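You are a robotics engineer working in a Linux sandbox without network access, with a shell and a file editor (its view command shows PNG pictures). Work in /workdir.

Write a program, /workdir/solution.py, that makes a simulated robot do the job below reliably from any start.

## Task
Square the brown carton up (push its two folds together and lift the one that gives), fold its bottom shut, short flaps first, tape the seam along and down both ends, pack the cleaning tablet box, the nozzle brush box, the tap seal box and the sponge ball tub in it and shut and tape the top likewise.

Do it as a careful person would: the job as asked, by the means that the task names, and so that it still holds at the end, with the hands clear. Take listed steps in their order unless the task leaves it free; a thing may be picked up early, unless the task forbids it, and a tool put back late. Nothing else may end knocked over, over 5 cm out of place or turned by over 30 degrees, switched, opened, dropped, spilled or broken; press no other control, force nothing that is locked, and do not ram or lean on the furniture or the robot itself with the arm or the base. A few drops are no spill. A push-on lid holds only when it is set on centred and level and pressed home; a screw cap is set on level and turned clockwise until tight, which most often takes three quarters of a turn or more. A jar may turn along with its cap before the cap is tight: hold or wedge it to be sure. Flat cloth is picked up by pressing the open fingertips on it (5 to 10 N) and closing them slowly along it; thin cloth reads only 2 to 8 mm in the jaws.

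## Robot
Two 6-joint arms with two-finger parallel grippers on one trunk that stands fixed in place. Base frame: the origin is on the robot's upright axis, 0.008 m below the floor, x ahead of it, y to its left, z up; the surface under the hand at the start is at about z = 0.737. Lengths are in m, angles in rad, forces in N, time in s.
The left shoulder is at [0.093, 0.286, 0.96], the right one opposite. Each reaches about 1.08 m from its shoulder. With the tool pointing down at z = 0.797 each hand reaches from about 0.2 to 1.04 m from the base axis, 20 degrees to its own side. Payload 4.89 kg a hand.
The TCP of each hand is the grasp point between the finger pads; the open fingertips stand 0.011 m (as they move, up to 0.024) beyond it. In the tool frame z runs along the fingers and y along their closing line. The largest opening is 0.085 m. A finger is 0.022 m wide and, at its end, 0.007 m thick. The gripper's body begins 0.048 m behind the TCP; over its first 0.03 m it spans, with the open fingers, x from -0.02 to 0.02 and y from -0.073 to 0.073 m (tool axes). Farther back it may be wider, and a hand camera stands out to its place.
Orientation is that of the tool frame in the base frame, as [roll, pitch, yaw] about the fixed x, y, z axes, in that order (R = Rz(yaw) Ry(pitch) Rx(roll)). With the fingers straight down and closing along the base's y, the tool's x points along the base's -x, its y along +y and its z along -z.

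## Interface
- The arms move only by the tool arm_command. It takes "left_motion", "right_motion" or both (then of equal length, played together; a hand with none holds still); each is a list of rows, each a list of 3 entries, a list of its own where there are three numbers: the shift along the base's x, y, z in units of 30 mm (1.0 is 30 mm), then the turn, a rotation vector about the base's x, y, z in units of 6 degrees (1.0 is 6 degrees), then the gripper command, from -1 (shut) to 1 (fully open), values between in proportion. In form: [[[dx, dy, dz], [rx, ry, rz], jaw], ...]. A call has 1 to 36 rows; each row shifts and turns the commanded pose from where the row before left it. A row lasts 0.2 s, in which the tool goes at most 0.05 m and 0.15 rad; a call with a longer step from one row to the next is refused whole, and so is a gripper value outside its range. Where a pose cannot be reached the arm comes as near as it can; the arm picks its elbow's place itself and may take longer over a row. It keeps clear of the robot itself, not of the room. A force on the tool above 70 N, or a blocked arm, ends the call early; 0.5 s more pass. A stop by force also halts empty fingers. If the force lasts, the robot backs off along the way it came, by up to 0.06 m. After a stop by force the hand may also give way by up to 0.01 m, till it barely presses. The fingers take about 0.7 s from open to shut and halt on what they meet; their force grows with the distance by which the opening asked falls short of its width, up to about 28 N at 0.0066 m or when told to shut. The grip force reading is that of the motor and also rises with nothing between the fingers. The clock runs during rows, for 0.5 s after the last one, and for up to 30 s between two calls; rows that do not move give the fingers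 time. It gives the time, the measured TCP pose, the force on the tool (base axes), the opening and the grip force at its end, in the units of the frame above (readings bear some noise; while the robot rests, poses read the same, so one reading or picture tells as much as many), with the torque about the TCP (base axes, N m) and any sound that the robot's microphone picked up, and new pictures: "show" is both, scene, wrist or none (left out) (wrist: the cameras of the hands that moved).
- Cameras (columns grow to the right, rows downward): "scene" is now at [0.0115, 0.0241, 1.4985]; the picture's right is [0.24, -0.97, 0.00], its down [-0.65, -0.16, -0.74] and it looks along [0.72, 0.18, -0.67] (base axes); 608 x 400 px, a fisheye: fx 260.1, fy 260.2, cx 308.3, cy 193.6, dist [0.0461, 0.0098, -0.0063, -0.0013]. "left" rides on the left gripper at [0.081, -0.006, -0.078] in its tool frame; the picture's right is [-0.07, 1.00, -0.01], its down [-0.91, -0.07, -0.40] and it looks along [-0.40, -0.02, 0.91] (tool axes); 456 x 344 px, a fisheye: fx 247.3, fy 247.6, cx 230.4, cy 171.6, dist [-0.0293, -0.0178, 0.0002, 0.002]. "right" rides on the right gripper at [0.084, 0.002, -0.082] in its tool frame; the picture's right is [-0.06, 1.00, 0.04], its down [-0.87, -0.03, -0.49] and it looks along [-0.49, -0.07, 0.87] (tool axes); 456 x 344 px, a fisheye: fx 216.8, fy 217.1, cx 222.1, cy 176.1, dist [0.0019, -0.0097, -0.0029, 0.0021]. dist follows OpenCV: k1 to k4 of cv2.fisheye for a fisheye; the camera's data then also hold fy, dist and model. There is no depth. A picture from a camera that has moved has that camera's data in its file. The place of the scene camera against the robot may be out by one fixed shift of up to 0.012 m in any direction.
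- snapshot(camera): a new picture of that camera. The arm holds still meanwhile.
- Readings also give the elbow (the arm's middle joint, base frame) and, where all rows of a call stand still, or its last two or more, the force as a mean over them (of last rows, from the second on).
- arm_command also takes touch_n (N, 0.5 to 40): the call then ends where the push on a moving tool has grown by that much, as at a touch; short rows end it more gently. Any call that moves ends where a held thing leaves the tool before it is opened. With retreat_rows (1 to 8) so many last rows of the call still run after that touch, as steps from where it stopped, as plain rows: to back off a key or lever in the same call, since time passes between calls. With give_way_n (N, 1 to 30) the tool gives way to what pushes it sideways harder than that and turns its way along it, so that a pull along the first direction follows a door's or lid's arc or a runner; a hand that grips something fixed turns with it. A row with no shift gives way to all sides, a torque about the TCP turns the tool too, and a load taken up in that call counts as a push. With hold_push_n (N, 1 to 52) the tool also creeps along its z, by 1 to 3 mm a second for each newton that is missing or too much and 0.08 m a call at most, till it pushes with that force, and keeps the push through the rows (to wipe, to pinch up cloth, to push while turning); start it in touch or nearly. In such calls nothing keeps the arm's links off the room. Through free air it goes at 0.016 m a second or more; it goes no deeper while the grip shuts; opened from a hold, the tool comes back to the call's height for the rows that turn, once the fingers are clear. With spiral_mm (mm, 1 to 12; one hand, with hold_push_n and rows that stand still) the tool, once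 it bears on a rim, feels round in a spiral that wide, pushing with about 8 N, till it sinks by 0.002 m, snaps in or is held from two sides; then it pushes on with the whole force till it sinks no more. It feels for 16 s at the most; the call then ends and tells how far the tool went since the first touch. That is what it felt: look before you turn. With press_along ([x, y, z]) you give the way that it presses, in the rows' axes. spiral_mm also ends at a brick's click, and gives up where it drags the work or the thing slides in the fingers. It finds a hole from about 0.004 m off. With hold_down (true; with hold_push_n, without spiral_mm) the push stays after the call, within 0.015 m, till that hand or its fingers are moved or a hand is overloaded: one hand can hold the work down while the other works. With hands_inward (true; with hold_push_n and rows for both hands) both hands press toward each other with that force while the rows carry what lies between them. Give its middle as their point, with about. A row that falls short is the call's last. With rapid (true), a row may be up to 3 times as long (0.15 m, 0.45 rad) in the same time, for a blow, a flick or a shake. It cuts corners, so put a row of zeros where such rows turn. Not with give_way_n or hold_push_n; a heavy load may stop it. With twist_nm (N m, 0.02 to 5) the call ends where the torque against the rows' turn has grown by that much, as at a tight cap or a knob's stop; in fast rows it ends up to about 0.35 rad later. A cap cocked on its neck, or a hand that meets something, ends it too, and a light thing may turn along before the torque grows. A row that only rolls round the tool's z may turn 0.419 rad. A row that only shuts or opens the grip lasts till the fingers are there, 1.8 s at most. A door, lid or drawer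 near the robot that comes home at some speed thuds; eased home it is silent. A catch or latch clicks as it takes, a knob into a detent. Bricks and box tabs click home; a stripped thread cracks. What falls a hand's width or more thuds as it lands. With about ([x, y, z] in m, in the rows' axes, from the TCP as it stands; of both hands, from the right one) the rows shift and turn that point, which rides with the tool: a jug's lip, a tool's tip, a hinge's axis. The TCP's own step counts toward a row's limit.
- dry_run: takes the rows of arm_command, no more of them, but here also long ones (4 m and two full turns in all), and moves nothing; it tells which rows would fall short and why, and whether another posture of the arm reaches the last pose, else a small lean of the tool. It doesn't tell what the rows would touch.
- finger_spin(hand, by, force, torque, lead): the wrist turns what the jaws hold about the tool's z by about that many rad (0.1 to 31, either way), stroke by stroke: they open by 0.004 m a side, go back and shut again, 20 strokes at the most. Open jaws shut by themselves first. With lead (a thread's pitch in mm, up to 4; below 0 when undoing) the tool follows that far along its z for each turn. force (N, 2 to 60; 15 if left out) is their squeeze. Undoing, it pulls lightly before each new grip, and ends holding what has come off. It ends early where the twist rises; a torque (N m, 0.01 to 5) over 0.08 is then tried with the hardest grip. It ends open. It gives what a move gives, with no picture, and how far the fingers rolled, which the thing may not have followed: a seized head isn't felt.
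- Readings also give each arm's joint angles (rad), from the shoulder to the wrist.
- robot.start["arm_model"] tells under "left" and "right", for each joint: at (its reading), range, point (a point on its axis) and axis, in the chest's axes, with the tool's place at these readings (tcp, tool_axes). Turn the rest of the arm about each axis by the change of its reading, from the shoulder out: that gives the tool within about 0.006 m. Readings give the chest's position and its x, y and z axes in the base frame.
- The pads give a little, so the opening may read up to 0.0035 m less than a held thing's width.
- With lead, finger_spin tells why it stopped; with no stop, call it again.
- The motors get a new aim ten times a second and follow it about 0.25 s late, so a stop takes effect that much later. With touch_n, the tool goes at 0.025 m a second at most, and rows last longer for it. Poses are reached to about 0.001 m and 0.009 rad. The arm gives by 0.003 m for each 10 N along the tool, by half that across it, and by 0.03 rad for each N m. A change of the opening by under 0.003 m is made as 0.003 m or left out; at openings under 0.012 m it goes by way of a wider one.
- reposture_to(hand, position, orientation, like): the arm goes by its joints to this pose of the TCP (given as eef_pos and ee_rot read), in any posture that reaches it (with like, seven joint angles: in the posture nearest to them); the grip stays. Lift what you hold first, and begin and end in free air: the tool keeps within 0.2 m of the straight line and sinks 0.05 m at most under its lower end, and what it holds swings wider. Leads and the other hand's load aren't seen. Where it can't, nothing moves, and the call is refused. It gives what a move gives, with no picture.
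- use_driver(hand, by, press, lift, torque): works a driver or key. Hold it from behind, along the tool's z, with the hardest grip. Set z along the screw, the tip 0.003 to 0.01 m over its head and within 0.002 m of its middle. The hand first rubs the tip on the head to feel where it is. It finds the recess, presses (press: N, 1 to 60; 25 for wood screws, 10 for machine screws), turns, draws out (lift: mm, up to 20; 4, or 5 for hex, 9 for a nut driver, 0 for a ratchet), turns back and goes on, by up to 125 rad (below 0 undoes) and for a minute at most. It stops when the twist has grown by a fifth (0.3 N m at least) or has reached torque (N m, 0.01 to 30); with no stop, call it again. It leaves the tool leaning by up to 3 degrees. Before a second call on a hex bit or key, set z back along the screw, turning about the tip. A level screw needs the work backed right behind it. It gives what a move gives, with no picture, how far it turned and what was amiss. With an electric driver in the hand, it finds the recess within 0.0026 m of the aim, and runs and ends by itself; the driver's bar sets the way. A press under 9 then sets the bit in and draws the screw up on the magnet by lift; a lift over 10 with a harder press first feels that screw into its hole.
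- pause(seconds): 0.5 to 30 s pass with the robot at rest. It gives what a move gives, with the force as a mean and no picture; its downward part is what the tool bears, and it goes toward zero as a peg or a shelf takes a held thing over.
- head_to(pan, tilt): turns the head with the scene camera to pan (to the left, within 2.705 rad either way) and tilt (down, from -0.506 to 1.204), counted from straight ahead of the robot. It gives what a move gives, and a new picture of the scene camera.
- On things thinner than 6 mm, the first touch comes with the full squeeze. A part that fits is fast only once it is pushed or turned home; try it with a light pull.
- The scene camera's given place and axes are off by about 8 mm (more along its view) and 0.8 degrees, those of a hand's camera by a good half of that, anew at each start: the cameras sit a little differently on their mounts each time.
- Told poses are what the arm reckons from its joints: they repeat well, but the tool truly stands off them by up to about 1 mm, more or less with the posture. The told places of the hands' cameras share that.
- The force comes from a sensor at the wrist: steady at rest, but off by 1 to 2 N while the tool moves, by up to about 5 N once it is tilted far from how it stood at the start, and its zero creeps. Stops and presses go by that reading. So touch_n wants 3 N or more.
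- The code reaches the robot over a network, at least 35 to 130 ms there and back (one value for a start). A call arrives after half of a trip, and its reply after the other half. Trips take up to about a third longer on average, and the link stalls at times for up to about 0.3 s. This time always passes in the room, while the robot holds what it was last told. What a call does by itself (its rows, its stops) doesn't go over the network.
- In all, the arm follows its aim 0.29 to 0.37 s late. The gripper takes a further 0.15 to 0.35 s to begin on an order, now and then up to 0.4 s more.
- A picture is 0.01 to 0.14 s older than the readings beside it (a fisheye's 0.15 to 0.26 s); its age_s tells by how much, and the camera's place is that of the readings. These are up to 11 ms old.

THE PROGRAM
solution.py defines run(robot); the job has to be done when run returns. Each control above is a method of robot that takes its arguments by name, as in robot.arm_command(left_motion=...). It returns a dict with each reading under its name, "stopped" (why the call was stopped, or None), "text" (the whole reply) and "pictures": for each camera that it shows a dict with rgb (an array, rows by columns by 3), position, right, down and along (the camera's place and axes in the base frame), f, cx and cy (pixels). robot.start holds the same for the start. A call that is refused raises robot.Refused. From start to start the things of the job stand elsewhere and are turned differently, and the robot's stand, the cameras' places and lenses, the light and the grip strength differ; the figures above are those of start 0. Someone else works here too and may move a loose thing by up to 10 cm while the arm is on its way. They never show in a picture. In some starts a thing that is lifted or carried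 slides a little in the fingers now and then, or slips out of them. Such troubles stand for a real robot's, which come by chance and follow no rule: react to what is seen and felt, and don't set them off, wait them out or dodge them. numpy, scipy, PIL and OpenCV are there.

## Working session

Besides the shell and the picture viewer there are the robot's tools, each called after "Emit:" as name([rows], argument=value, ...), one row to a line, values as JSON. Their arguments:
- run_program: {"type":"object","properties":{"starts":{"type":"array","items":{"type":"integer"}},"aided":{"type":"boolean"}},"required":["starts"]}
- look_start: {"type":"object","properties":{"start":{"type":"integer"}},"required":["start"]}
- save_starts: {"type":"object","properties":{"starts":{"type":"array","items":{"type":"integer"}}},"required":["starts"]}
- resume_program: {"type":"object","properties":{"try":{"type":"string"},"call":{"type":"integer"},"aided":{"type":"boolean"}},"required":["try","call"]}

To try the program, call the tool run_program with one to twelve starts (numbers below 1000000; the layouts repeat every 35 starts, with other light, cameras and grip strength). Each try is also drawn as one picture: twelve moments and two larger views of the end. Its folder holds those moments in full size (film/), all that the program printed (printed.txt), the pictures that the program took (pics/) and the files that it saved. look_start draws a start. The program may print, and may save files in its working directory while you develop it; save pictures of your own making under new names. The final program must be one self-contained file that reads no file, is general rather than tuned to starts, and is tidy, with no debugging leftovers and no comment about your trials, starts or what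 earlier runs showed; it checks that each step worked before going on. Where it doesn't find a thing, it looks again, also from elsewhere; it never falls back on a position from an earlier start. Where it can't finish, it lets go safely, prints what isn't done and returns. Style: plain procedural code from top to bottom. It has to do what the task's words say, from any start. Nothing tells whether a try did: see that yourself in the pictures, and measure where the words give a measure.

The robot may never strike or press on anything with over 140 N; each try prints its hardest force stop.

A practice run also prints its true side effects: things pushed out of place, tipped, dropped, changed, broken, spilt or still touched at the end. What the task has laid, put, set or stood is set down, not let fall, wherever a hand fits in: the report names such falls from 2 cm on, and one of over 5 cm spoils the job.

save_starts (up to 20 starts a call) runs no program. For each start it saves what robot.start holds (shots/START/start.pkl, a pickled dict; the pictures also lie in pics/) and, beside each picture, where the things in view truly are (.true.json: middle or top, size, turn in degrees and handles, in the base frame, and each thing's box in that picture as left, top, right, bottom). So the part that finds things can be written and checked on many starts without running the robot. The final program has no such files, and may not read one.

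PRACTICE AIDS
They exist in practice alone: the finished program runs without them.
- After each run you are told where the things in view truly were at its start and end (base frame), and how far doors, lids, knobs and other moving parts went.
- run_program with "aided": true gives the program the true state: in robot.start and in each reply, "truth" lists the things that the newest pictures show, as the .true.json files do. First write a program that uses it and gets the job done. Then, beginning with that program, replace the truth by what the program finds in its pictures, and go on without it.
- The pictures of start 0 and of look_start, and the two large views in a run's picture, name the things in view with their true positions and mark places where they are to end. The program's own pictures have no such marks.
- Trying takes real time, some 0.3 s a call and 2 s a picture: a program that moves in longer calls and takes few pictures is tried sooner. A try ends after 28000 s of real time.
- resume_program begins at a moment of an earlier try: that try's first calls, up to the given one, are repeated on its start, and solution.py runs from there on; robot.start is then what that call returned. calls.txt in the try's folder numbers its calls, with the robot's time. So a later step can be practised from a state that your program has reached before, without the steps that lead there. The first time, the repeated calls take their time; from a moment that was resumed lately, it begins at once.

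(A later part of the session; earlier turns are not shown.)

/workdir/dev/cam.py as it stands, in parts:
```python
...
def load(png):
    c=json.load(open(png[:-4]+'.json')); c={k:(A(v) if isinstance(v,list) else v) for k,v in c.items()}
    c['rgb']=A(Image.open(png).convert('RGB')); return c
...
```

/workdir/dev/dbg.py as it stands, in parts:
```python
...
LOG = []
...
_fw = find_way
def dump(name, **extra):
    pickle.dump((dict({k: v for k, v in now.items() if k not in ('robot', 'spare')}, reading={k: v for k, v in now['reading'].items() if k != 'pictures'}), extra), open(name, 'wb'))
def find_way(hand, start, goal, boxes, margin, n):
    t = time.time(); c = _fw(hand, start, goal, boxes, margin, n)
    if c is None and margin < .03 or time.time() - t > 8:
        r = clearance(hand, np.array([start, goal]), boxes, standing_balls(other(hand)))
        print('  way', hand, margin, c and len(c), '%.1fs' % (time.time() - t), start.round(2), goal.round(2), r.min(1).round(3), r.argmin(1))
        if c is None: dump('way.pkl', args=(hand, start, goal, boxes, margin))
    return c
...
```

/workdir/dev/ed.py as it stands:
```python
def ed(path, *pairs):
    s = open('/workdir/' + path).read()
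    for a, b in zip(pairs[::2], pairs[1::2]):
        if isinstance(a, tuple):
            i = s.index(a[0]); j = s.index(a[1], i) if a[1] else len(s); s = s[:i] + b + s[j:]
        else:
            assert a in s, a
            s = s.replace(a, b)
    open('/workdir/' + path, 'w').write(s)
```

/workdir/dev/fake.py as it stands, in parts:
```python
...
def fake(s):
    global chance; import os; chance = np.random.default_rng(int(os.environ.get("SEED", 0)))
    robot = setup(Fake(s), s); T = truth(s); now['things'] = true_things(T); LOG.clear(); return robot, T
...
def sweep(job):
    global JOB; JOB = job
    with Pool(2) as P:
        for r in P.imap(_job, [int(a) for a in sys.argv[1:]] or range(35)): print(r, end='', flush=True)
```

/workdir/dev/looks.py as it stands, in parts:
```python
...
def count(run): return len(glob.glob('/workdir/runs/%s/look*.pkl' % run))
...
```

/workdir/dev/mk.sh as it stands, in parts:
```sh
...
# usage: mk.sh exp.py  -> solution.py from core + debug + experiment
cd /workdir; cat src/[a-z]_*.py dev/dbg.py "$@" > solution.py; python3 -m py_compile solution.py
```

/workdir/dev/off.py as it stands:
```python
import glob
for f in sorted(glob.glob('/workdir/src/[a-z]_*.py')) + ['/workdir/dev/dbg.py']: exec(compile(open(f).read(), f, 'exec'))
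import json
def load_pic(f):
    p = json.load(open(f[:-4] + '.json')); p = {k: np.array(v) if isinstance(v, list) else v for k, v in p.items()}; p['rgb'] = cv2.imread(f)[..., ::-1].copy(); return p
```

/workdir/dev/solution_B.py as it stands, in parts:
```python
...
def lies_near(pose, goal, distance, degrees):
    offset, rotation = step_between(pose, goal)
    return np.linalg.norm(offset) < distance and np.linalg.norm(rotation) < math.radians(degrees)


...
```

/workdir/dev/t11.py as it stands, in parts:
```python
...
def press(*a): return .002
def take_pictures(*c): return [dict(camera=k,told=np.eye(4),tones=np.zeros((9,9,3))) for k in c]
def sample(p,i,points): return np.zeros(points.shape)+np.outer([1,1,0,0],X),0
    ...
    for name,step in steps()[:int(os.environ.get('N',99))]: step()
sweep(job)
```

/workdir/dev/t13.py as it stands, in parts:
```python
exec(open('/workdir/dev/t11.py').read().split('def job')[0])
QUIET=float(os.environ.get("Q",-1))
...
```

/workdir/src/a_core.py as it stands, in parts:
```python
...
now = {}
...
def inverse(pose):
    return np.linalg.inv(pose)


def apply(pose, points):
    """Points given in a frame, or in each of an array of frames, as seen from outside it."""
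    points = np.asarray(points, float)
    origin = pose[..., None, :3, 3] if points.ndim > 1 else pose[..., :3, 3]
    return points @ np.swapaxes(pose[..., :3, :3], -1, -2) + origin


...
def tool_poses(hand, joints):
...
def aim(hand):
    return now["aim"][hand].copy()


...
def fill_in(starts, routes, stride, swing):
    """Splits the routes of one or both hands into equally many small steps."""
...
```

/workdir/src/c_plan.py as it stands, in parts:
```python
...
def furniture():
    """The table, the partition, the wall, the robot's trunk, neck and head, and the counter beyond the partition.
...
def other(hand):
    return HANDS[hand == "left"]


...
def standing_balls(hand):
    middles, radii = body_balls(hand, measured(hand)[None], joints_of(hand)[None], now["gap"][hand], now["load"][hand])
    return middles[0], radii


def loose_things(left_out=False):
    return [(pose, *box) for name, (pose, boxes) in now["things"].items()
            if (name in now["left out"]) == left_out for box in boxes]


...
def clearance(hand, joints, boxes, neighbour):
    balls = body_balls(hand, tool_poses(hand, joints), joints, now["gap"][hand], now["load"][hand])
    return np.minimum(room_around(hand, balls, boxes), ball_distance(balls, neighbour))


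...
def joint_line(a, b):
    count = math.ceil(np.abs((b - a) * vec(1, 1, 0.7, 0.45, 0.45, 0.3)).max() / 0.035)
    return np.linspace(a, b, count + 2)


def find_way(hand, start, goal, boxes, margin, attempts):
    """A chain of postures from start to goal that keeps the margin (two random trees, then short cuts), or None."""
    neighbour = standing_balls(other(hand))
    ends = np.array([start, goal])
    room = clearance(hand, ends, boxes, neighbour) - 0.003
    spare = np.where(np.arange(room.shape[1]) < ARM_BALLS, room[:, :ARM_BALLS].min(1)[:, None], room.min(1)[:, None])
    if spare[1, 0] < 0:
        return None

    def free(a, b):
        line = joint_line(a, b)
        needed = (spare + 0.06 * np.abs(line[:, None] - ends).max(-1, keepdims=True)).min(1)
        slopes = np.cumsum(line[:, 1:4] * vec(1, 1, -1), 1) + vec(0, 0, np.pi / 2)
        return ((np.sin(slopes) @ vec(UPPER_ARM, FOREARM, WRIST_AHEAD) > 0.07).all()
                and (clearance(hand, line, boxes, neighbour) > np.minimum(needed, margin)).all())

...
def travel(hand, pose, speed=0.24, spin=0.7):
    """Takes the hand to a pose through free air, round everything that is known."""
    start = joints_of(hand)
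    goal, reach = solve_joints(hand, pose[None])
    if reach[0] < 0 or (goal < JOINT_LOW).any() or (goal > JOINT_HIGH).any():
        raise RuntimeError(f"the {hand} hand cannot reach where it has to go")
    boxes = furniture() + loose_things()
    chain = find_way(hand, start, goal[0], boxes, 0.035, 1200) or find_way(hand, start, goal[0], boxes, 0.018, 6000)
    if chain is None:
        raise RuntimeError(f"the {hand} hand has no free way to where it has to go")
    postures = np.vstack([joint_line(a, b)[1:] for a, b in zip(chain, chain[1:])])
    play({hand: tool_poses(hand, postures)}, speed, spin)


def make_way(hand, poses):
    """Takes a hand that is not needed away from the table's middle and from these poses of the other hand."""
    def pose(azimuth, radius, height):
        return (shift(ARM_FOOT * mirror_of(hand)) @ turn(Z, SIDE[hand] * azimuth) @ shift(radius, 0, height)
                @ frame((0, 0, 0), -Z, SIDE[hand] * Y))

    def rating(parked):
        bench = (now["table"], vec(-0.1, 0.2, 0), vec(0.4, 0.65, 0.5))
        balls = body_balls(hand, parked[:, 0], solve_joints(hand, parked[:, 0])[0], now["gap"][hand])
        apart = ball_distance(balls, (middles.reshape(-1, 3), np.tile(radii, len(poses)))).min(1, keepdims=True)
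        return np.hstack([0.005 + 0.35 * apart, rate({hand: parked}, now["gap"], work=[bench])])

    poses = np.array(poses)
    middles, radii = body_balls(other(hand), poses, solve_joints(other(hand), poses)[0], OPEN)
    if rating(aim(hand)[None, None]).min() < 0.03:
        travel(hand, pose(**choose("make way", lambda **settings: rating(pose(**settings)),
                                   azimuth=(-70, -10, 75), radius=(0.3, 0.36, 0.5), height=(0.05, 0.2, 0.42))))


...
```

Emit:
run_program(starts=[244,245,286,289,296,304], aided=true)

```text
start 244: the program ran to its end; ended at 1466 s after 488 calls; force stops 0; side effects: parcel gun on the floor; picture: runs/108_start244/film.png
truly, at the start (base frame, m): cleaning tablet box middle [0.965, 0.287, 0.749], turned -28.0 degrees; brown carton inside top [0.637, 0.14, 0.813], turned -115.0 degrees; nozzle brush box middle [0.909, 0.16, 0.747], turned 80.0 degrees; tap seal box middle [0.869, 0.318, 0.747], turned -152.0 degrees; sponge ball tub middle [0.758, 0.343, 0.751], turned -97.0 degrees; red tape gun middle [0.546, -0.235, 0.763], turned 17.0 degrees; brown carton back wall middle [0.615, -0.015, 0.745], turned to 178.0 degrees (shut 90.0, open 0.0); brown carton back bottom flap middle [0.534, 0.022, 0.745], turned to 0.0 degrees (shut 90.0, open 0.0); brown carton back top flap middle [0.695, -0.052, 0.745], turned to 0.0 degrees (shut 90.0, open 0.0); brown carton left bottom flap middle [0.615, 0.189, 0.743], turned to 0.0 degrees (shut 90.0, open 0.0); brown carton front bottom flap middle [0.597, 0.159, 0.736], turned to 0.0 degrees (shut 90.0, open 0.0); brown carton left wall middle [0.692, 0.153, 0.743], turned to 2.0 degrees (shut 90.0, open 0.0); brown carton front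 top flap middle [0.758, 0.084, 0.736], turned to 0.0 degrees (shut 90.0, open 0.0); brown carton left top flap middle [0.769, 0.118, 0.743], turned to 0.0 degrees (shut 90.0, open 0.0)
truly, at the end (base frame, m): brown carton middle [0.521, 0.056, 0.861], turned -170.0 degrees; cleaning tablet box middle [0.965, 0.287, 0.749], turned -28.0 degrees; brown carton inside top [0.534, -0.019, 0.906], turned -170.0 degrees; nozzle brush box middle [0.909, 0.16, 0.747], turned 80.0 degrees; tap seal box middle [0.869, 0.318, 0.747], turned -152.0 degrees; brown carton back bottom flap middle [0.542, -0.067, 0.937], turned to 49.0 degrees (shut 90.0, open 0.0); brown carton left bottom flap middle [0.607, -0.007, 0.907], turned to 90.9 degrees (shut 90.0, open 0.0); brown carton back wall middle [0.547, -0.095, 0.861], turned to 90.3 degrees (shut 90.0, open 0.0); brown carton left wall middle [0.644, 0.0, 0.861], turned to 89.7 degrees (shut 90.0, open 0.0); brown carton front bottom flap middle [0.526, 0.028, 0.937], turned to 48.6 degrees (shut 90.0, open 0.0); brown carton right bottom flap middle [0.462, -0.032, 0.908], turned to 89.3 degrees (shut 90.0, open 0.0); brown carton back top flap middle [0.547, -0.095, 0.772], turned to 0.6 degrees (shut 90.0, open 0.0); brown carton left top flap middle [0.644, 0.0, 0.776], turned to 0.0 degrees (shut 90.0, open 0.0); brown carton right wall middle [0.424, -0.039, 0.861], turned to 89.7 degrees (shut 90.0, open 0.0); carton leaflet middle [0.97, -0.153, 0.867], turned -109.0 degrees; brown carton front top flap middle [0.521, 0.056, 0.772], turned to 0.4 degrees (shut 90.0, open 0.0)
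truly, parts that move: brown carton back wall turns from 90 (shut) to 0 (open) degrees: 178 at the start, 45 to 178 on the way, 90.3 at the end; brown carton back bottom flap turns from 90 (shut) to 0 (open) degrees: 0 at the start, -1.9 to 84 on the way, 49 at the end; brown carton back top flap turns from 90 (shut) to 0 (open) degrees: 0 at the start, 0 to 0.6 on the way, 0.6 at the end; brown carton left bottom flap turns from 90 (shut) to 0 (open) degrees: 0 at the start, 0 to 150 on the way, 90.9 at the end; brown carton front bottom flap turns from 90 (shut) to 0 (open) degrees: 0 at the start, 0 to 83.4 on the way, 48.6 at the end; brown carton left wall turns from 90 (shut) to 0 (open) degrees: 2 at the start, 2 to 135 on the way, 89.7 at the end; brown carton front top flap turns from 90 (shut) to 0 (open) degrees: 0 at the start, 0 to 0.6 on the way, 0.4 at the end; brown carton left top flap turns from 90 (shut) to 0 (open) degrees: 0 at the start, 0 to 0 on the way, 0 at the end
S0@1   L3 car 0.47
  L11 lea 0.24
table 0.7349 S1@54 S2@55 S3@71   plan plan  0.011@11/20 side=1 twist=-1 camer=1 sway=6 roll=1 about=1 along=0.00 slant=31 | 3r.room=0.013@0 3r.things=0.013@0 4l.room=0.011@11
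S4@124 S5@145 S6@190   [215] ['heard: thud, thud, thud']
DROP 1 0.67 [0.0141 0.0913 0.4491]
[216] L28 <lambda>/tape_seam/fetch_gun/carry/travel/play Trouble while taping the bottom: dropped
  L29 car 0.73 ERR(5 1 -0|1)
  L30 gun 0.03
  L32 gun 0.13
  L34 gun 0.09
  L36 gun 0.08
  L38 gun 0.00
  L40 gun 0.34
Trouble while taping the bottom: the gun is nowhere to be seen
  L43 gun 0.02
  L45 gun 0.12
  L47 gun 0.23
  L49 gun 0.08
  L51 gun 0.01
  L53 gun 0.26
[332] L53 <lambda>/tape_seam/fetch_gun/take/close_on/arrive/look_again/see/see/search_for Trouble while taping the bottom: the gun is nowhere to be seen
  L54 gun 0.03
  L56 gun 0.11
  L58 gun 0.22
  L60 gun 0.10
  L62 gun 0.00
  L64 gun 0.26
[382] L64 <lambda>/tape_seam/fetch_gun/take/close_on/arrive/look_again/see/see/search_for Trouble while taping the bottom: the gun is nowhere to be seen
  L65 gun 0.02
  L67 gun 0.12
  L69 gun 0.19
  L71 gun 0.18
  L73 gun 0.00
  L75 gun 0.39
[434] L75 <lambda>/tape_seam/fetch_gun/take/close_on/arrive/look_again/see/see/search_for Trouble while taping the bottom: the gun is nowhere to be seen
  L76 gun 0.01
  L78 gun 0.11
  L80 gun 0.10
  L82 gun 0.03
  L84 gun 0.00
  L86 gun 0.28
[484] L86 <lambda>/tape_seam/fetch_gun/take/close_on/arrive/look_again/see/see/search_for Trouble while taping the bottom: the gun is nowhere to be seen
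Not done: taping the bottom

start 245: the program ran to its end; ended at 817 s after 279 calls; force stops 0; side effects: parcel gun on the floor; picture: runs/108_start245/film.png
truly, at the start (base frame, m): cleaning tablet box middle [1.011, 0.286, 0.753], turned 15.0 degrees; brown carton inside top [0.724, 0.173, 0.816], turned -110.0 degrees; nozzle brush box middle [0.868, 0.459, 0.75], turned 39.0 degrees; tap seal box middle [0.88, 0.358, 0.75], turned 59.0 degrees; sponge ball tub middle [0.955, 0.416, 0.757], turned 86.0 degrees; brown carton back bottom flap middle [0.631, 0.047, 0.748], turned to 0.0 degrees (shut 90.0, open 0.0); brown carton back wall middle [0.715, 0.017, 0.748], turned to 178.0 degrees (shut 90.0, open 0.0); red tape gun middle [0.659, -0.168, 0.766], turned -2.0 degrees; brown carton back top flap middle [0.798, -0.014, 0.748], turned to 0.0 degrees (shut 90.0, open 0.0); brown carton front bottom flap middle [0.683, 0.188, 0.739], turned to 0.0 degrees (shut 90.0, open 0.0); brown carton left bottom flap middle [0.698, 0.219, 0.746], turned to 0.0 degrees (shut 90.0, open 0.0); brown carton left wall middle [0.778, 0.19, 0.746], turned to 2.0 degrees (shut 90.0, open 0.0); brown carton front top flap middle [0.85, 0.127, 0.739], turned to 0.0 degrees (shut 90.0, open 0.0); brown carton left top flap middle [0.858, 0.161, 0.746], turned to 0.0 degrees (shut 90.0, open 0.0)
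truly, at the end (base frame, m): brown carton middle [0.614, 0.13, 0.864], turned -152.0 degrees; cleaning tablet box middle [1.011, 0.286, 0.753], turned 15.0 degrees; brown carton inside top [0.65, 0.062, 0.909], turned -152.0 degrees; nozzle brush box middle [0.868, 0.459, 0.75], turned 39.0 degrees; tap seal box middle [0.88, 0.358, 0.75], turned 59.0 degrees; sponge ball tub middle [0.955, 0.416, 0.757], turned 86.0 degrees; brown carton right bottom flap middle [0.585, 0.027, 0.91], turned to 91.1 degrees (shut 90.0, open 0.0); brown carton right wall middle [0.552, 0.009, 0.864], turned to 90.1 degrees (shut 90.0, open 0.0); brown carton back bottom flap middle [0.669, 0.028, 0.914], turned to 90.3 degrees (shut 90.0, open 0.0); brown carton front bottom flap middle [0.632, 0.096, 0.914], turned to 90.3 degrees (shut 90.0, open 0.0); brown carton back wall middle [0.686, -0.006, 0.864], turned to 89.9 degrees (shut 90.0, open 0.0); brown carton left bottom flap middle [0.715, 0.096, 0.911], turned to 90.0 degrees (shut 90.0, open 0.0); brown carton right top flap middle [0.551, 0.009, 0.779], turned to 0.0 degrees (shut 90.0, open 0.0); brown carton left wall middle [0.749, 0.114, 0.864], turned to 90.1 degrees (shut 90.0, open 0.0); brown carton front top flap middle [0.614, 0.129, 0.775], turned to 0.8 degrees (shut 90.0, open 0.0); brown carton left top flap middle [0.749, 0.114, 0.779], turned to 0.0 degrees (shut 90.0, open 0.0)
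truly, parts that move: brown carton back bottom flap turns from 90 (shut) to 0 (open) degrees: 0 at the start, -1.7 to 90.3 on the way, 90.3 at the end; brown carton back wall turns from 90 (shut) to 0 (open) degrees: 178 at the start, 45 to 178 on the way, 89.9 at the end; brown carton back top flap turns from 90 (shut) to 0 (open) degrees: 0 at the start, 0 to 1.1 on the way, 0.9 at the end; brown carton front bottom flap turns from 90 (shut) to 0 (open) degrees: 0 at the start, 0 to 90.3 on the way, 90.3 at the end; brown carton left bottom flap turns from 90 (shut) to 0 (open) degrees: 0 at the start, 0 to 148.4 on the way, 90 at the end; brown carton left wall turns from 90 (shut) to 0 (open) degrees: 2 at the start, 2 to 135 on the way, 90.1 at the end; brown carton front top flap turns from 90 (shut) to 0 (open) degrees: 0 at the start, 0 to 1.6 on the way, 0.8 at the end; brown carton left top flap turns from 90 (shut) to 0 (open) degrees: 0 at the start, 0 to 0 on the way, 0 at the end
S0@1   L11 lea 0.31
  L11 spo 0.68 ERR(4 -2 -1|0)
table 0.7376 S1@54 S2@55 S3@70 S4@90 S5@110 S6@155   L27 off-table gun 0.72 slid(5 -5 -0|4)
  [205] model: ['left reach -0.002', 'left lim -0.004'] play 2273
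  [211] ['heard: thud']
DROP 2 0.51 [-0.1628  0.2322  0.033 ]
[212] L29 <lambda>/tape_seam/put/carry/travel/play Trouble while taping the bottom: dropped
  L30 car 0.67 ERR(4 2 -0|1)
  L31 gun 0.09
  L33 gun 0.27
  L35 gun 0.29
  L37 gun 0.29
  L39 gun 0.31
  L41 gun 0.22
Trouble while taping the bottom: the gun is nowhere to be seen
  tape 0.08 0.08 0.2 rip 11 snap 1
The carton is packed and taped.

start 286: the program ran to its end; ended at 670 s after 260 calls; force stops 0; side effects: none; picture: runs/108_start286/film.png
truly, at the start (base frame, m): cleaning tablet box middle [0.899, -0.05, 0.741], turned -60.0 degrees; brown carton inside top [0.709, -0.024, 0.803], turned -164.0 degrees; nozzle brush box middle [0.845, 0.081, 0.738], turned 93.0 degrees; tap seal box middle [0.969, 0.033, 0.738], turned 163.0 degrees; sponge ball tub middle [0.962, 0.149, 0.743], turned -79.0 degrees; red tape gun middle [0.408, -0.291, 0.754], turned -56.0 degrees; brown carton right wall middle [0.545, -0.119, 0.729], turned to 2.0 degrees (shut 90.0, open 0.0); brown carton right top flap middle [0.569, -0.201, 0.729], turned to -0.0 degrees (shut 90.0, open 0.0); brown carton back wall middle [0.578, -0.109, 0.736], turned to 178.0 degrees (shut 90.0, open 0.0); brown carton back top flap middle [0.604, -0.195, 0.736], turned to 0.0 degrees (shut 90.0, open 0.0); brown carton right bottom flap middle [0.521, -0.038, 0.729], turned to -0.0 degrees (shut 90.0, open 0.0); brown carton back bottom flap middle [0.553, -0.024, 0.736], turned to 0.0 degrees (shut 90.0, open 0.0); brown carton front top flap middle [0.747, -0.152, 0.727], turned to 0.0 degrees (shut 90.0, open 0.0); brown carton left bottom flap middle [0.732, 0.025, 0.733], turned to 0.0 degrees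 (shut 90.0, open 0.0); brown carton front bottom flap middle [0.697, 0.018, 0.727], turned to 0.0 degrees (shut 90.0, open 0.0); brown carton left wall middle [0.756, -0.057, 0.733], turned to 2.0 degrees (shut 90.0, open 0.0)
truly, at the end (base frame, m): brown carton middle [0.663, -0.102, 0.851], turned 40.0 degrees; cleaning tablet box middle [0.899, -0.05, 0.741], turned -60.0 degrees; brown carton inside top [0.614, -0.043, 0.896], turned 40.0 degrees; nozzle brush box middle [0.845, 0.081, 0.738], turned 93.0 degrees; tap seal box middle [0.969, 0.033, 0.738], turned 163.0 degrees; sponge ball tub middle [0.962, 0.149, 0.743], turned -79.0 degrees; brown carton left bottom flap middle [0.556, -0.09, 0.898], turned to 90.3 degrees (shut 90.0, open 0.0); brown carton left wall middle [0.527, -0.114, 0.851], turned to 90.5 degrees (shut 90.0, open 0.0); brown carton back bottom flap middle [0.588, -0.014, 0.902], turned to 90.3 degrees (shut 90.0, open 0.0); brown carton front bottom flap middle [0.638, -0.072, 0.902], turned to 90.3 degrees (shut 90.0, open 0.0); brown carton back wall middle [0.564, 0.016, 0.851], turned to 89.5 degrees (shut 90.0, open 0.0); brown carton left top flap middle [0.527, -0.114, 0.766], turned to 0.0 degrees (shut 90.0, open 0.0); brown carton back top flap middle [0.564, 0.015, 0.762], turned to 1.2 degrees (shut 90.0, open 0.0); red tape gun middle [0.339, -0.318, 0.754], turned -86.0 degrees; beer mug middle [0.448, -0.899, 0.912], turned 145.0 degrees
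truly, parts that move: brown carton right wall turns from 90 (shut) to 0 (open) degrees: 2 at the start, 2 to 135 on the way, 90.5 at the end; brown carton right top flap turns from 90 (shut) to 0 (open) degrees: -0 at the start, -0 to -0 on the way, 0 at the end; brown carton back wall turns from 90 (shut) to 0 (open) degrees: 178 at the start, 45 to 178 on the way, 89.5 at the end; brown carton back top flap turns from 90 (shut) to 0 (open) degrees: 0 at the start, -0.2 to 1.2 on the way, 1.2 at the end; brown carton right bottom flap turns from 90 (shut) to 0 (open) degrees: -0 at the start, -0 to 148.6 on the way, 90.2 at the end; brown carton back bottom flap turns from 90 (shut) to 0 (open) degrees: 0 at the start, -2.2 to 90.3 on the way, 90.3 at the end; brown carton front top flap turns from 90 (shut) to 0 (open) degrees: 0 at the start, 0 to 1.7 on the way, 1.4 at the end; brown carton left bottom flap turns from 90 (shut) to 0 (open) degrees: 0 at the start, 0 to 148.9 on the way, 90.3 at the end
S0@1   L11 lea 0.41
table 0.7254 S1@50 S2@51 S3@65   plan plan  -0.138@11/20 side=1 twist=1 camer=-1 sway=0.16 roll=1 about=1 along=-0.01 slant=5 | 4l.reach=-0.138@11
S4@117 S5@136 S6@181 [238] L31 <lambda>/tape_seam/put/carry/travel/play/set_gaps/play/play/play Trouble while taping the bottom: a move was cut short: stopped in row 1 (left hand): the held thing left the tool; the commanded pose is now the measured one
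  tape 0.08 0.11 0.21 rip 10 snap 1
The carton is packed and taped.

start 289: the program ran to its end; ended at 913 s after 341 calls; force stops 0; side effects: none; picture: runs/108_start289/film.png
truly, at the start (base frame, m): cleaning tablet box middle [0.792, 0.214, 0.754], turned -130.0 degrees; brown carton inside top [0.604, 0.047, 0.816], turned -134.0 degrees; nozzle brush box middle [0.845, 0.083, 0.751], turned -58.0 degrees; tap seal box middle [0.925, 0.187, 0.751], turned -139.0 degrees; sponge ball tub middle [0.743, 0.3, 0.756], turned 48.0 degrees; brown carton back top flap middle [0.597, -0.154, 0.748], turned to 0.0 degrees (shut 90.0, open 0.0); brown carton back wall middle [0.532, -0.092, 0.748], turned to 178.0 degrees (shut 90.0, open 0.0); brown carton back bottom flap middle [0.468, -0.031, 0.748], turned to 0.0 degrees (shut 90.0, open 0.0); red tape gun middle [0.4, -0.286, 0.766], turned 9.0 degrees; brown carton front top flap middle [0.7, -0.045, 0.739], turned to 0.0 degrees (shut 90.0, open 0.0); brown carton left top flap middle [0.722, -0.017, 0.745], turned to 0.0 degrees (shut 90.0, open 0.0); brown carton left wall middle [0.66, 0.042, 0.745], turned to 2.0 degrees (shut 90.0, open 0.0); brown carton front bottom flap middle [0.572, 0.077, 0.739], turned to 0.0 degrees (shut 90.0, open 0.0); brown carton left bottom flap middle [0.599, 0.1, 0.745], turned to 0.0 degrees (shut 90.0, open 0.0); carton leaflet middle [0.889, -0.308, 0.87], turned -135.0 degrees
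truly, at the end (base frame, m): brown carton middle [0.587, -0.057, 0.864], turned 42.0 degrees; cleaning tablet box middle [0.792, 0.214, 0.754], turned -130.0 degrees; brown carton inside top [0.536, 0.001, 0.908], turned 42.0 degrees; nozzle brush box middle [0.845, 0.083, 0.751], turned -58.0 degrees; tap seal box middle [0.925, 0.187, 0.751], turned -139.0 degrees; sponge ball tub middle [0.743, 0.3, 0.756], turned 48.0 degrees; brown carton left bottom flap middle [0.481, -0.049, 0.91], turned to 90.9 degrees (shut 90.0, open 0.0); brown carton left wall middle [0.452, -0.074, 0.864], turned to 90.1 degrees (shut 90.0, open 0.0); brown carton front bottom flap middle [0.562, -0.028, 0.914], turned to 90.3 degrees (shut 90.0, open 0.0); brown carton back bottom flap middle [0.51, 0.029, 0.914], turned to 90.3 degrees (shut 90.0, open 0.0); brown carton back wall middle [0.484, 0.058, 0.864], turned to 89.9 degrees (shut 90.0, open 0.0); brown carton left top flap middle [0.453, -0.074, 0.779], turned to 0.6 degrees (shut 90.0, open 0.0); brown carton back top flap middle [0.484, 0.057, 0.775], turned to 0.6 degrees (shut 90.0, open 0.0); red tape gun middle [0.306, -0.21, 0.766], turned -86.0 degrees; beer mug middle [0.541, -0.855, 0.925], turned 155.0 degrees
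truly, parts that move: brown carton back top flap turns from 90 (shut) to 0 (open) degrees: 0 at the start, -0.1 to 0.8 on the way, 0.6 at the end; brown carton back wall turns from 90 (shut) to 0 (open) degrees: 178 at the start, 45 to 178 on the way, 89.9 at the end; brown carton back bottom flap turns from 90 (shut) to 0 (open) degrees: 0 at the start, -2.5 to 90.4 on the way, 90.3 at the end; brown carton front top flap turns from 90 (shut) to 0 (open) degrees: 0 at the start, 0 to 1 on the way, 1 at the end; brown carton left top flap turns from 90 (shut) to 0 (open) degrees: 0 at the start, 0 to 0.6 on the way, 0.6 at the end; brown carton left wall turns from 90 (shut) to 0 (open) degrees: 2 at the start, 2 to 135 on the way, 90.1 at the end; brown carton front bottom flap turns from 90 (shut) to 0 (open) degrees: 0 at the start, 0 to 90.3 on the way, 90.3 at the end; brown carton left bottom flap turns from 90 (shut) to 0 (open) degrees: 0 at the start, 0 to 150 on the way, 90.9 at the end
S0@1   L11 lea 0.36
table 0.7370 S1@53 S2@54 S3@69   L17 car 0.80 moved(11 -16 -0|1)
S4@121 S5@141 S6@187 DROP 1 0.53 [0.0907 0.1419 0.2054]
[213] L28 <lambda>/tape_seam/fetch_gun/carry/travel/play Trouble while taping the bottom: dropped
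  L29 car 0.68 moved(44 35 0|14)
  L30 gun 0.09
  L32 gun 0.76 moved(107 60 0|88)
gun at [   0.13    0.18 -128.68    0.03] tilt 0 carton [ 0.12  0.43 99.76  0.13]
  plan retrieve_gun  -0.095@0/6 carri=1 | 1l.things=-0.095@0 3r.things=-0.095@0
  tape 0.06 0.08 0.15 rip 11 snap 1
The carton is packed and taped.

start 296: the program ran to its end; ended at 961 s after 345 calls; force stops 0; side effects: none; picture: runs/108_start296/film.png
truly, at the start (base frame, m): cleaning tablet box middle [0.896, 0.233, 0.747], turned -147.0 degrees; brown carton inside top [0.73, 0.002, 0.81], turned -166.0 degrees; nozzle brush box middle [0.873, 0.071, 0.744], turned 131.0 degrees; tap seal box middle [1.011, 0.059, 0.744], turned -23.0 degrees; sponge ball tub middle [0.808, 0.198, 0.75], turned 57.0 degrees; red tape gun middle [0.544, -0.27, 0.76], turned -67.0 degrees; brown carton back top flap middle [0.616, -0.164, 0.742], turned to 0.0 degrees (shut 90.0, open 0.0); brown carton back wall middle [0.595, -0.077, 0.742], turned to 178.0 degrees (shut 90.0, open 0.0); brown carton back bottom flap middle [0.574, 0.009, 0.742], turned to 0.0 degrees (shut 90.0, open 0.0); brown carton front bottom flap middle [0.719, 0.045, 0.733], turned to 0.0 degrees (shut 90.0, open 0.0); brown carton front top flap middle [0.762, -0.127, 0.733], turned to 0.0 degrees (shut 90.0, open 0.0); brown carton left bottom flap middle [0.754, 0.05, 0.739], turned to 0.0 degrees (shut 90.0, open 0.0); brown carton left top flap middle [0.795, -0.115, 0.739], turned to 0.0 degrees (shut 90.0, open 0.0); brown carton left wall middle [0.775, -0.033, 0.739], turned to 2.0 degrees (shut 90.0, open 0.0)
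truly, at the end (base frame, m): brown carton middle [0.589, 0.029, 0.858], turned -140.0 degrees; cleaning tablet box middle [0.896, 0.233, 0.747], turned -147.0 degrees; brown carton inside top [0.638, -0.03, 0.902], turned -140.0 degrees; nozzle brush box middle [0.873, 0.071, 0.744], turned 131.0 degrees; tap seal box middle [1.011, 0.059, 0.744], turned -23.0 degrees; sponge ball tub middle [0.808, 0.198, 0.75], turned 57.0 degrees; brown carton right bottom flap middle [0.582, -0.077, 0.904], turned to 90.3 degrees (shut 90.0, open 0.0); brown carton right wall middle [0.553, -0.101, 0.858], turned to 90.2 degrees (shut 90.0, open 0.0); brown carton front bottom flap middle [0.613, 0.0, 0.908], turned to 90.3 degrees (shut 90.0, open 0.0); brown carton back bottom flap middle [0.663, -0.059, 0.908], turned to 90.3 degrees (shut 90.0, open 0.0); brown carton back wall middle [0.688, -0.088, 0.858], turned to 89.8 degrees (shut 90.0, open 0.0); brown carton left bottom flap middle [0.695, 0.018, 0.904], turned to 90.2 degrees (shut 90.0, open 0.0); brown carton right top flap middle [0.553, -0.101, 0.773], turned to 1.4 degrees (shut 90.0, open 0.0); brown carton left wall middle [0.724, 0.042, 0.858], turned to 90.2 degrees (shut 90.0, open 0.0); brown carton front top flap middle [0.589, 0.029, 0.769], turned to 0.7 degrees (shut 90.0, open 0.0); red tape gun middle [0.389, -0.216, 0.76], turned -66.0 degrees
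truly, parts that move: brown carton back top flap turns from 90 (shut) to 0 (open) degrees: 0 at the start, 0 to 0.8 on the way, 0.6 at the end; brown carton back wall turns from 90 (shut) to 0 (open) degrees: 178 at the start, 45 to 178 on the way, 89.8 at the end; brown carton back bottom flap turns from 90 (shut) to 0 (open) degrees: 0 at the start, -1.9 to 90.3 on the way, 90.3 at the end; brown carton front bottom flap turns from 90 (shut) to 0 (open) degrees: 0 at the start, 0 to 90.3 on the way, 90.3 at the end; brown carton front top flap turns from 90 (shut) to 0 (open) degrees: 0 at the start, 0 to 1 on the way, 0.7 at the end; brown carton left bottom flap turns from 90 (shut) to 0 (open) degrees: 0 at the start, 0 to 148.9 on the way, 90.2 at the end; brown carton left top flap turns from 90 (shut) to 0 (open) degrees: 0 at the start, 0 to 0 on the way, 0 at the end; brown carton left wall turns from 90 (shut) to 0 (open) degrees: 2 at the start, 2 to 135 on the way, 90.2 at the end
S0@1   L11 lea 0.42
table 0.7313 S1@54 S2@55 S3@70   plan plan  -0.162@11/20 side=-1 twist=1 camer=1 sway=0.00 roll=1 about=1 along=0.00 slant=8 | 4l.reach=-0.162@11
S4@124 S5@144 S6@188 DROP 1 0.84 [0.1047 0.1708 0.2905]
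[211] L28 <lambda>/tape_seam/fetch_gun/carry/travel/play Trouble while taping the bottom: dropped
  L29 car 0.10
  L31 car 0.67 moved(65 55 0|5)
  L32 gun 0.03
  L34 gun 0.77 moved(159 -82 0|107)
gun at [ 0.25  0.13 88.82  0.03] tilt 0 carton [  0.11   0.46 -96.15   0.13]
  plan retrieve_gun  -0.026@1/6 carri=1 | 1l.room=-0.023@0 3r.room=-0.026@1
  tape 0.11 0.11 0.17 rip 11 snap 1
The carton is packed and taped.

start 304: the program ran to its end; ended at 943 s after 326 calls; force stops 0; side effects: none; picture: runs/108_start304/film.png
truly, at the start (base frame, m): cleaning tablet box middle [0.763, 0.258, 0.75], turned 81.0 degrees; brown carton inside top [0.661, 0.12, 0.811], turned -133.0 degrees; nozzle brush box middle [0.877, 0.16, 0.746], turned -41.0 degrees; tap seal box middle [0.969, 0.215, 0.746], turned -133.0 degrees; sponge ball tub middle [0.887, 0.228, 0.75], turned 61.0 degrees; red tape gun middle [0.477, -0.25, 0.761], turned 11.0 degrees; brown carton back wall middle [0.591, -0.02, 0.743], turned to 178.0 degrees (shut 90.0, open 0.0); brown carton back bottom flap middle [0.526, 0.041, 0.743], turned to 0.0 degrees (shut 90.0, open 0.0); brown carton back top flap middle [0.655, -0.081, 0.743], turned to 0.0 degrees (shut 90.0, open 0.0); brown carton left bottom flap middle [0.656, 0.173, 0.741], turned to 0.0 degrees (shut 90.0, open 0.0); brown carton front bottom flap middle [0.629, 0.15, 0.734], turned to 0.0 degrees (shut 90.0, open 0.0); brown carton left wall middle [0.718, 0.115, 0.741], turned to 2.0 degrees (shut 90.0, open 0.0)
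truly, at the end (base frame, m): brown carton middle [0.621, -0.035, 0.859], turned 45.0 degrees; cleaning tablet box middle [0.763, 0.258, 0.75], turned 81.0 degrees; brown carton inside top [0.567, 0.019, 0.903], turned 45.0 degrees; nozzle brush box middle [0.877, 0.16, 0.746], turned -41.0 degrees; tap seal box middle [0.969, 0.215, 0.746], turned -133.0 degrees; sponge ball tub middle [0.887, 0.228, 0.75], turned 61.0 degrees; brown carton left bottom flap middle [0.514, -0.033, 0.905], turned to 91.6 degrees (shut 90.0, open 0.0); brown carton left wall middle [0.487, -0.061, 0.859], turned to 90.5 degrees (shut 90.0, open 0.0); brown carton front bottom flap middle [0.594, -0.008, 0.909], turned to 90.4 degrees (shut 90.0, open 0.0); brown carton back bottom flap middle [0.538, 0.045, 0.909], turned to 90.4 degrees (shut 90.0, open 0.0); brown carton back wall middle [0.511, 0.072, 0.859], turned to 89.5 degrees (shut 90.0, open 0.0); brown carton right bottom flap middle [0.618, 0.07, 0.905], turned to 91.6 degrees (shut 90.0, open 0.0); brown carton left top flap middle [0.487, -0.061, 0.774], turned to 0.0 degrees (shut 90.0, open 0.0); brown carton right wall middle [0.645, 0.098, 0.859], turned to 90.5 degrees (shut 90.0, open 0.0); brown carton back top flap middle [0.511, 0.072, 0.77], turned to 0.5 degrees (shut 90.0, open 0.0); red tape gun middle [0.384, -0.191, 0.761], turned -68.0 degrees
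truly, parts that move: brown carton back wall turns from 90 (shut) to 0 (open) degrees: 178 at the start, 45 to 178 on the way, 89.5 at the end; brown carton back bottom flap turns from 90 (shut) to 0 (open) degrees: 0 at the start, -2.4 to 90.4 on the way, 90.4 at the end; brown carton back top flap turns from 90 (shut) to 0 (open) degrees: 0 at the start, -0.5 to 0.6 on the way, 0.5 at the end; brown carton left bottom flap turns from 90 (shut) to 0 (open) degrees: 0 at the start, 0 to 150.3 on the way, 91.6 at the end; brown carton front bottom flap turns from 90 (shut) to 0 (open) degrees: 0 at the start, 0 to 90.4 on the way, 90.4 at the end; brown carton left wall turns from 90 (shut) to 0 (open) degrees: 2 at the start, 2 to 135 on the way, 90.5 at the end; brown carton front top flap turns from 90 (shut) to 0 (open) degrees: 0 at the start, 0 to 2 on the way, 0.9 at the end; brown carton left top flap turns from 90 (shut) to 0 (open) degrees: 0 at the start, 0 to 0 on the way, 0 at the end
S0@1   L11 lea 0.38
table 0.7323 S1@54 S2@55 S3@71   plan plan  -0.015@1/20 side=1 twist=-1 camer=1 sway=1 roll=1 about=1 along=0.00 slant=14 | 1l.joints=-0.012@1 4l.things=-0.015@1
S4@123 S5@143 S6@188   [247] ['heard: thud']
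DROP 2 0.18 [0.2154 0.5412 0.3756]
[248] L31 <lambda>/tape_seam/put/carry/travel/play Trouble while taping the bottom: dropped
  L32 car 0.66 ERR(4 1 -1|0)
  L33 gun 0.06
  L35 gun 0.72 moved(400 81 0|104)
gun at [ 0.35  0.38 75.57  0.03] tilt 0 carton [ 0.1   0.35 86.52  0.13]
  plan retrieve_gun  -0.022@1/6 carri=-1 | 1l.things=-0.022@1
  tape 0.07 0.08 0.17 rip 11 snap 1
The carton is packed and taped.
```

```bash
cd /workdir; cat > dev/t14.py <<'E'
src=open('/workdir/dev/t11.py').read().replace('sweep(job)','')
exec(src)
QUIET=-1; CASES=[]
_tr=travel
def travel(hand,pose,*a,**k):
    if now['held']: CASES.append((pickle.dumps(dict({k:v for k,v in now.items() if k not in ('robot','spare')},reading={k:v for k,v in now['reading'].items() if k!='pictures'})),hand,pose))
    _tr(hand,pose,*a,**k)
def job2(robot,T,s):
    CASES.clear(); job(robot,T,s); pickle.dump(CASES,open('/tmp/carry%d.pkl'%s,'wb')); LOG.clear()
sweep(job2)
E
cat > dev/t15.py <<'E'
exec(open('/workdir/dev/fake.py').read())
def job(robot,T,s):
    global play
    out=[]
    for st_,hand,pose in pickle.load(open('/tmp/carry%d.pkl'%s,'rb')):
        now.update(pickle.loads(st_))
        if lies_near(aim(hand),pose,.03,10): continue
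        def play(routes,*a,**k):
            P=np.array(fill_in(now['aim'],routes,.04,.12)[hand]); L=now['load'][hand]; c=apply(inverse(now['table'])@P@L[0],L[1][:,:3].mean(0))
            out.append('%s n%d off%d min%d z%d%s'%(now['held']['name'][:3],len(P),(c[:,:2].min(1)<.02).sum(),100*c[:,:2].min(),100*c[:,2].max(),' %.0fs'%(time.time()-t) if time.time()-t>3 else ''))
        t=time.time()
        try: travel(hand,pose)
        except RuntimeError as e: out.append('FAIL')
    print('  ',' | '.join(out))
sweep(job)
E
export OMP_NUM_THREADS=1 OPENBLAS_NUM_THREADS=1; L="0 3 5 8 11 14 17 20 23 26 29 34"; (SEED=3 python3 dev/t14.py $L > /tmp/s2.log; python3 dev/t15.py $L | grep -v '^ *[0-9]' > /tmp/s3.log) ; cat /tmp/s2.log /tmp/s3.log
```

```text
 0  (103s)
 3  (96s)
 5  (65s)
 8  (88s)
11  (89s)
14  (86s)
17  (79s)
20  (93s)
23  (90s)
26  (66s)
29  (69s)
34  (88s)multiprocessing.pool.RemoteTraceback: 
"""
Traceback (most recent call last):
  File "<string>", line 30, in _job
  File "/workdir/dev/t15.py", line 12, in job
    try: travel(hand,pose)
         ~~~~~~^^^^^^^^^^^
  File "/workdir/src/c_plan.py", line 241, in travel
    play({hand: tool_poses(hand, postures)}, speed, spin)
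    ~~~~^^^^^^^^^^^^^^^^^^^^^^^^^^^^^^^^^^^^^^^^^^^^^^^^^
  File "/workdir/dev/t15.py", line 9, in play
    P=np.array(fill_in(now['aim'],routes,.04,.12)[hand]); L=now['load'][hand]; c=apply(inverse(now['table'])@P@L[0],L[1][:,:3].mean(0))
                                                                                                               ~^^^
TypeError: 'NoneType' object is not subscriptable
"""

The above exception was the direct cause of the following exception:

Traceback (most recent call last):
  File "/workdir/dev/t15.py", line 15, in <module>
    sweep(job)
    ~~~~~^^^^^
  File "<string>", line 36, in sweep
TypeError: 'NoneType' object is not subscriptable
```

```bash
cd /workdir; sed -i "s/if lies_near(aim(hand),pose,.03,10): continue/if lies_near(aim(hand),pose,.03,10) or not now['load'][hand]: continue/" dev/t15.py
export OMP_NUM_THREADS=1 OPENBLAS_NUM_THREADS=1; L="0 3 5 8 11 14 17 20 23 26 29 34"; python3 dev/t15.py $L | grep -v '^ *[0-9]' | sed 's/ off0//g'
python3 - <<'E'
exec(open('dev/ed.py').read())
ed('src/c_plan.py','''def find_way(hand, start, goal, boxes, margin, attempts):
    """A chain of postures from start to goal that keeps the margin (two random trees, then short cuts), or None."""
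''','''def over_table(hand, joints):
    """How far a hand's load stays within the table's open edges, for an array of joint angles; up to 0.07 m count."""
    if not now["load"][hand]:
        return 0.07
    pose, balls = now["load"][hand]
    return min(apply(inverse(now["table"]) @ tool_poses(hand, joints) @ pose, balls[:, :3].mean(0))[:, :2].min(), 0.07)


def find_way(hand, start, goal, margin, overhang, attempts):
    """A chain of postures from start to goal (two random trees, then short cuts), or None.

    It keeps the margin all round, and takes a load no farther toward the table's edges than by the overhang."""
''','''    neighbour = standing_balls(other(hand))
''','''    boxes, neighbour = furniture() + loose_things(), standing_balls(other(hand))
''','''                and (clearance(hand, line''','''                and over_table(hand, line) > over_table(hand, ends) - overhang
                and (clearance(hand, line''',
('''    boxes = furniture() + loose_things()
    chain''','''def make_way'''),'''    for limits in ((0.035, 0.015, 1200), (0.028, 0.04, 1200), (0.028, 1, 1200), (0.018, 1, 6000)):
        chain = find_way(hand, start, goal[0], *limits)
        if chain:
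            postures = np.vstack([joint_line(a, b)[1:] for a, b in zip(chain, chain[1:])])
            play({hand: tool_poses(hand, postures)}, speed, spin)
            return
    raise RuntimeError(f"the {hand} hand has no free way to where it has to go")


''')
ed('dev/dbg.py','def find_way(hand, start, goal, boxes, margin, n):','def find_way(hand, start, goal, margin, over, n):\n    boxes = furniture() + loose_things()','_fw(hand, start, goal, boxes, margin, n)','_fw(hand, start, goal, margin, over, n)','margin < .03 or','margin < .02 or')
E
echo; python3 dev/t15.py $L | grep -v '^ *[0-9]' | sed 's/ off0//g'
```

```text
   car n52 min11 z36 | gun n31 off4 min0 z26 | gun n88 off32 min-10 z57 | car n45 off23 min-5 z30 | tap n26 min8 z28 | spo n41 min8 z25 | cle n29 min13 z24 | noz n26 min9 z28 | gun n38 off17 min-2 z26 | gun n77 off36 min-6 z56
   car n42 min4 z39 | gun n37 min2 z26 | gun n71 off13 min-2 z50 | car n40 min5 z21 | tap n36 min5 z23 | cle n20 min12 z25 | spo n25 min9 z24 | noz n38 min12 z28 | gun n40 min3 z22 | gun n51 min4 z37
   car n58 min4 z36 | gun n77 off47 min-9 z38 | gun n64 min4 z71 | car n48 min14 z22 | tap n52 min10 z25 | cle n40 min9 z28 | noz n36 min19 z27 | spo n36 min10 z29 | gun n77 off38 min-12 z37 | gun n63 min5 z45
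   car n40 min8 z30 | gun n125 off82 min-17 z44 | gun n88 off8 min-1 z58 | car n43 min4 z25 | tap n33 min6 z27 | spo n35 min6 z30 | cle n33 min13 z24 | noz n26 min13 z26 | gun n45 off18 min-1 z25 | gun n50 min4 z31
   car n71 off27 min-17 z43 | gun n24 min5 z26 | gun n55 min5 z40 | car n54 off31 min-14 z25 | tap n23 min10 z29 | cle n40 off6 min0 z24 | spo n39 min9 z26 | noz n30 min5 z24 | gun n33 min5 z24 | gun n41 min5 z31
   car n44 min11 z22 | gun n34 off8 min1 z26 | gun n60 off6 min0 z43 | car n48 min8 z19 | cle n25 min11 z25 | tap n23 min9 z28 | spo n30 min6 z25 | noz n30 min9 z26 | gun n33 min4 z24 | gun n44 min3 z31
   car n41 min11 z29 | gun n24 min5 z26 | gun n41 min5 z48 | car n45 min8 z20 | cle n33 min6 z25 | noz n35 min8 z28 | tap n42 min11 z25 | spo n41 min11 z26 | gun n31 min5 z22 | gun n49 min3 z29
   car n48 min11 z50 | gun n30 min3 z38 | gun n40 min4 z39 | car n47 min8 z22 | tap n27 min8 z38 | spo n30 min10 z24 | cle n36 min10 z32 | noz n36 min8 z29 | gun n35 min5 z22 | gun n42 min5 z29
   car n43 min11 z23 | gun n32 off9 min1 z26 | gun n50 off7 min0 z43 | car n30 min6 z19 | tap n26 min7 z29 | spo n38 min10 z28 | cle n37 min12 z24 | noz n27 min12 z28 | gun n32 off14 min0 z20 | gun n48 min5 z35
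   car n49 min11 z23 | gun n42 min6 z26 | gun n59 off16 min-5 z42 | car n45 min7 z26 | tap n29 min9 z32 | cle n18 min11 z24 | spo n30 min9 z36 | noz n31 min11 z29 | gun n37 off4 min1 z21 | gun n45 min5 z36
   car n37 min5 z26 | gun n49 off29 min-3 z31 | gun n81 off12 min-5 z48 | car n44 min4 z24 | tap n56 min6 z23 | cle n32 min13 z27 | spo n44 min6 z28 | noz n30 min12 z24 | gun n52 off21 min-3 z20 | gun n64 off28 min-15 z51
   car n70 off40 min-15 z26 | gun n60 off26 min-6 z45 | gun n57 off27 min-6 z79 | car n48 off31 min-17 z27 | tap n53 min6 z27 | spo n40 min4 z25 | cle n28 min14 z27 | noz n34 min14 z25 | gun n88 off44 min-13 z95 | gun n53 off19 min-5 z44

   car n52 min11 z36 | gun n38 off12 min0 z35 | gun n120 off100 min-34 z27 4s | car n45 min8 z33 | tap n30 min8 z25 | spo n28 min8 z28 | cle n30 min13 z29 | noz n28 min9 z24 | gun n36 off14 min1 z20 | gun n91 off58 min-17 z38 7s
   car n40 min10 z20 | gun n39 min4 z32 | gun n52 min4 z43 | car n29 min7 z18 | tap n37 min4 z24 | cle n24 min12 z24 | spo n30 min9 z26 | noz n31 min12 z25 | gun n38 min4 z20 | gun n48 min5 z39
   car n45 min16 z38 | gun n71 off17 min-2 z45 | gun n57 min5 z40 | car n40 min14 z23 | tap n46 min10 z30 | cle n42 min8 z26 | noz n35 min19 z24 | spo n34 min10 z35 | gun n81 off28 min-2 z46 | gun n50 min5 z37
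   car n40 min8 z30 | gun n64 off8 min-1 z41 | gun n61 off1 min1 z45 | car n47 min7 z25 | tap n27 min6 z24 | spo n50 min6 z23 | cle n36 min13 z35 | noz n25 min13 z25 | gun n35 off19 min-1 z23 | gun n68 min5 z54
   car n47 min8 z25 | gun n24 min5 z26 | gun n43 min5 z41 | car n62 min7 z45 | tap n24 min11 z34 | cle n27 min10 z27 | spo n38 min11 z29 | noz n30 min10 z25 | gun n34 min5 z21 | gun n52 min5 z52
   car n44 min11 z22 | gun n35 min4 z29 | gun n59 min4 z49 | car n45 min8 z22 | cle n25 min11 z28 | tap n27 min9 z27 | spo n25 min6 z24 | noz n28 min11 z29 | gun n34 min4 z22 | gun n42 min5 z32
   car n41 min11 z29 | gun n24 min5 z26 | gun n41 min5 z48 | car n45 min8 z20 | cle n33 min6 z25 | noz n30 min11 z25 | tap n43 min11 z26 | spo n36 min11 z25 | gun n31 min5 z23 | gun n33 min5 z31
   car n48 min11 z50 | gun n38 min5 z30 | gun n51 min4 z42 | car n48 min8 z28 | tap n22 min8 z24 | spo n34 min10 z29 | cle n32 min11 z24 | noz n31 min11 z25 | gun n32 min5 z21 | gun n39 min5 z33
   car n43 min11 z23 | gun n32 min2 z26 | gun n47 min4 z52 | car n30 min7 z17 | tap n24 min7 z27 | spo n48 min10 z27 | cle n36 min12 z26 | noz n24 min12 z27 | gun n36 min3 z20 | gun n44 min4 z38
   car n49 min11 z23 | gun n42 min6 z26 | gun n68 min5 z66 | car n57 min7 z38 | tap n21 min9 z30 | cle n21 min11 z25 | spo n28 min9 z26 | noz n30 min11 z34 | gun n33 min4 z20 | gun n48 min5 z39
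   car n32 min7 z23 | gun n49 off31 min-3 z29 | gun n90 min2 z52 | car n50 min8 z34 | tap n86 min6 z26 | cle n32 min13 z26 | spo n30 min6 z27 | noz n26 min13 z25 | gun n43 off38 min-3 z19 | gun n84 min4 z47
   car n62 min7 z34 | gun n50 off19 min-4 z52 | gun n62 min3 z40 | car n41 min6 z20 | tap n48 min6 z30 | spo n28 min6 z28 | cle n50 min14 z34 | noz n32 min14 z23 | gun n40 off30 min-3 z19 | gun n73 min5 z46
```

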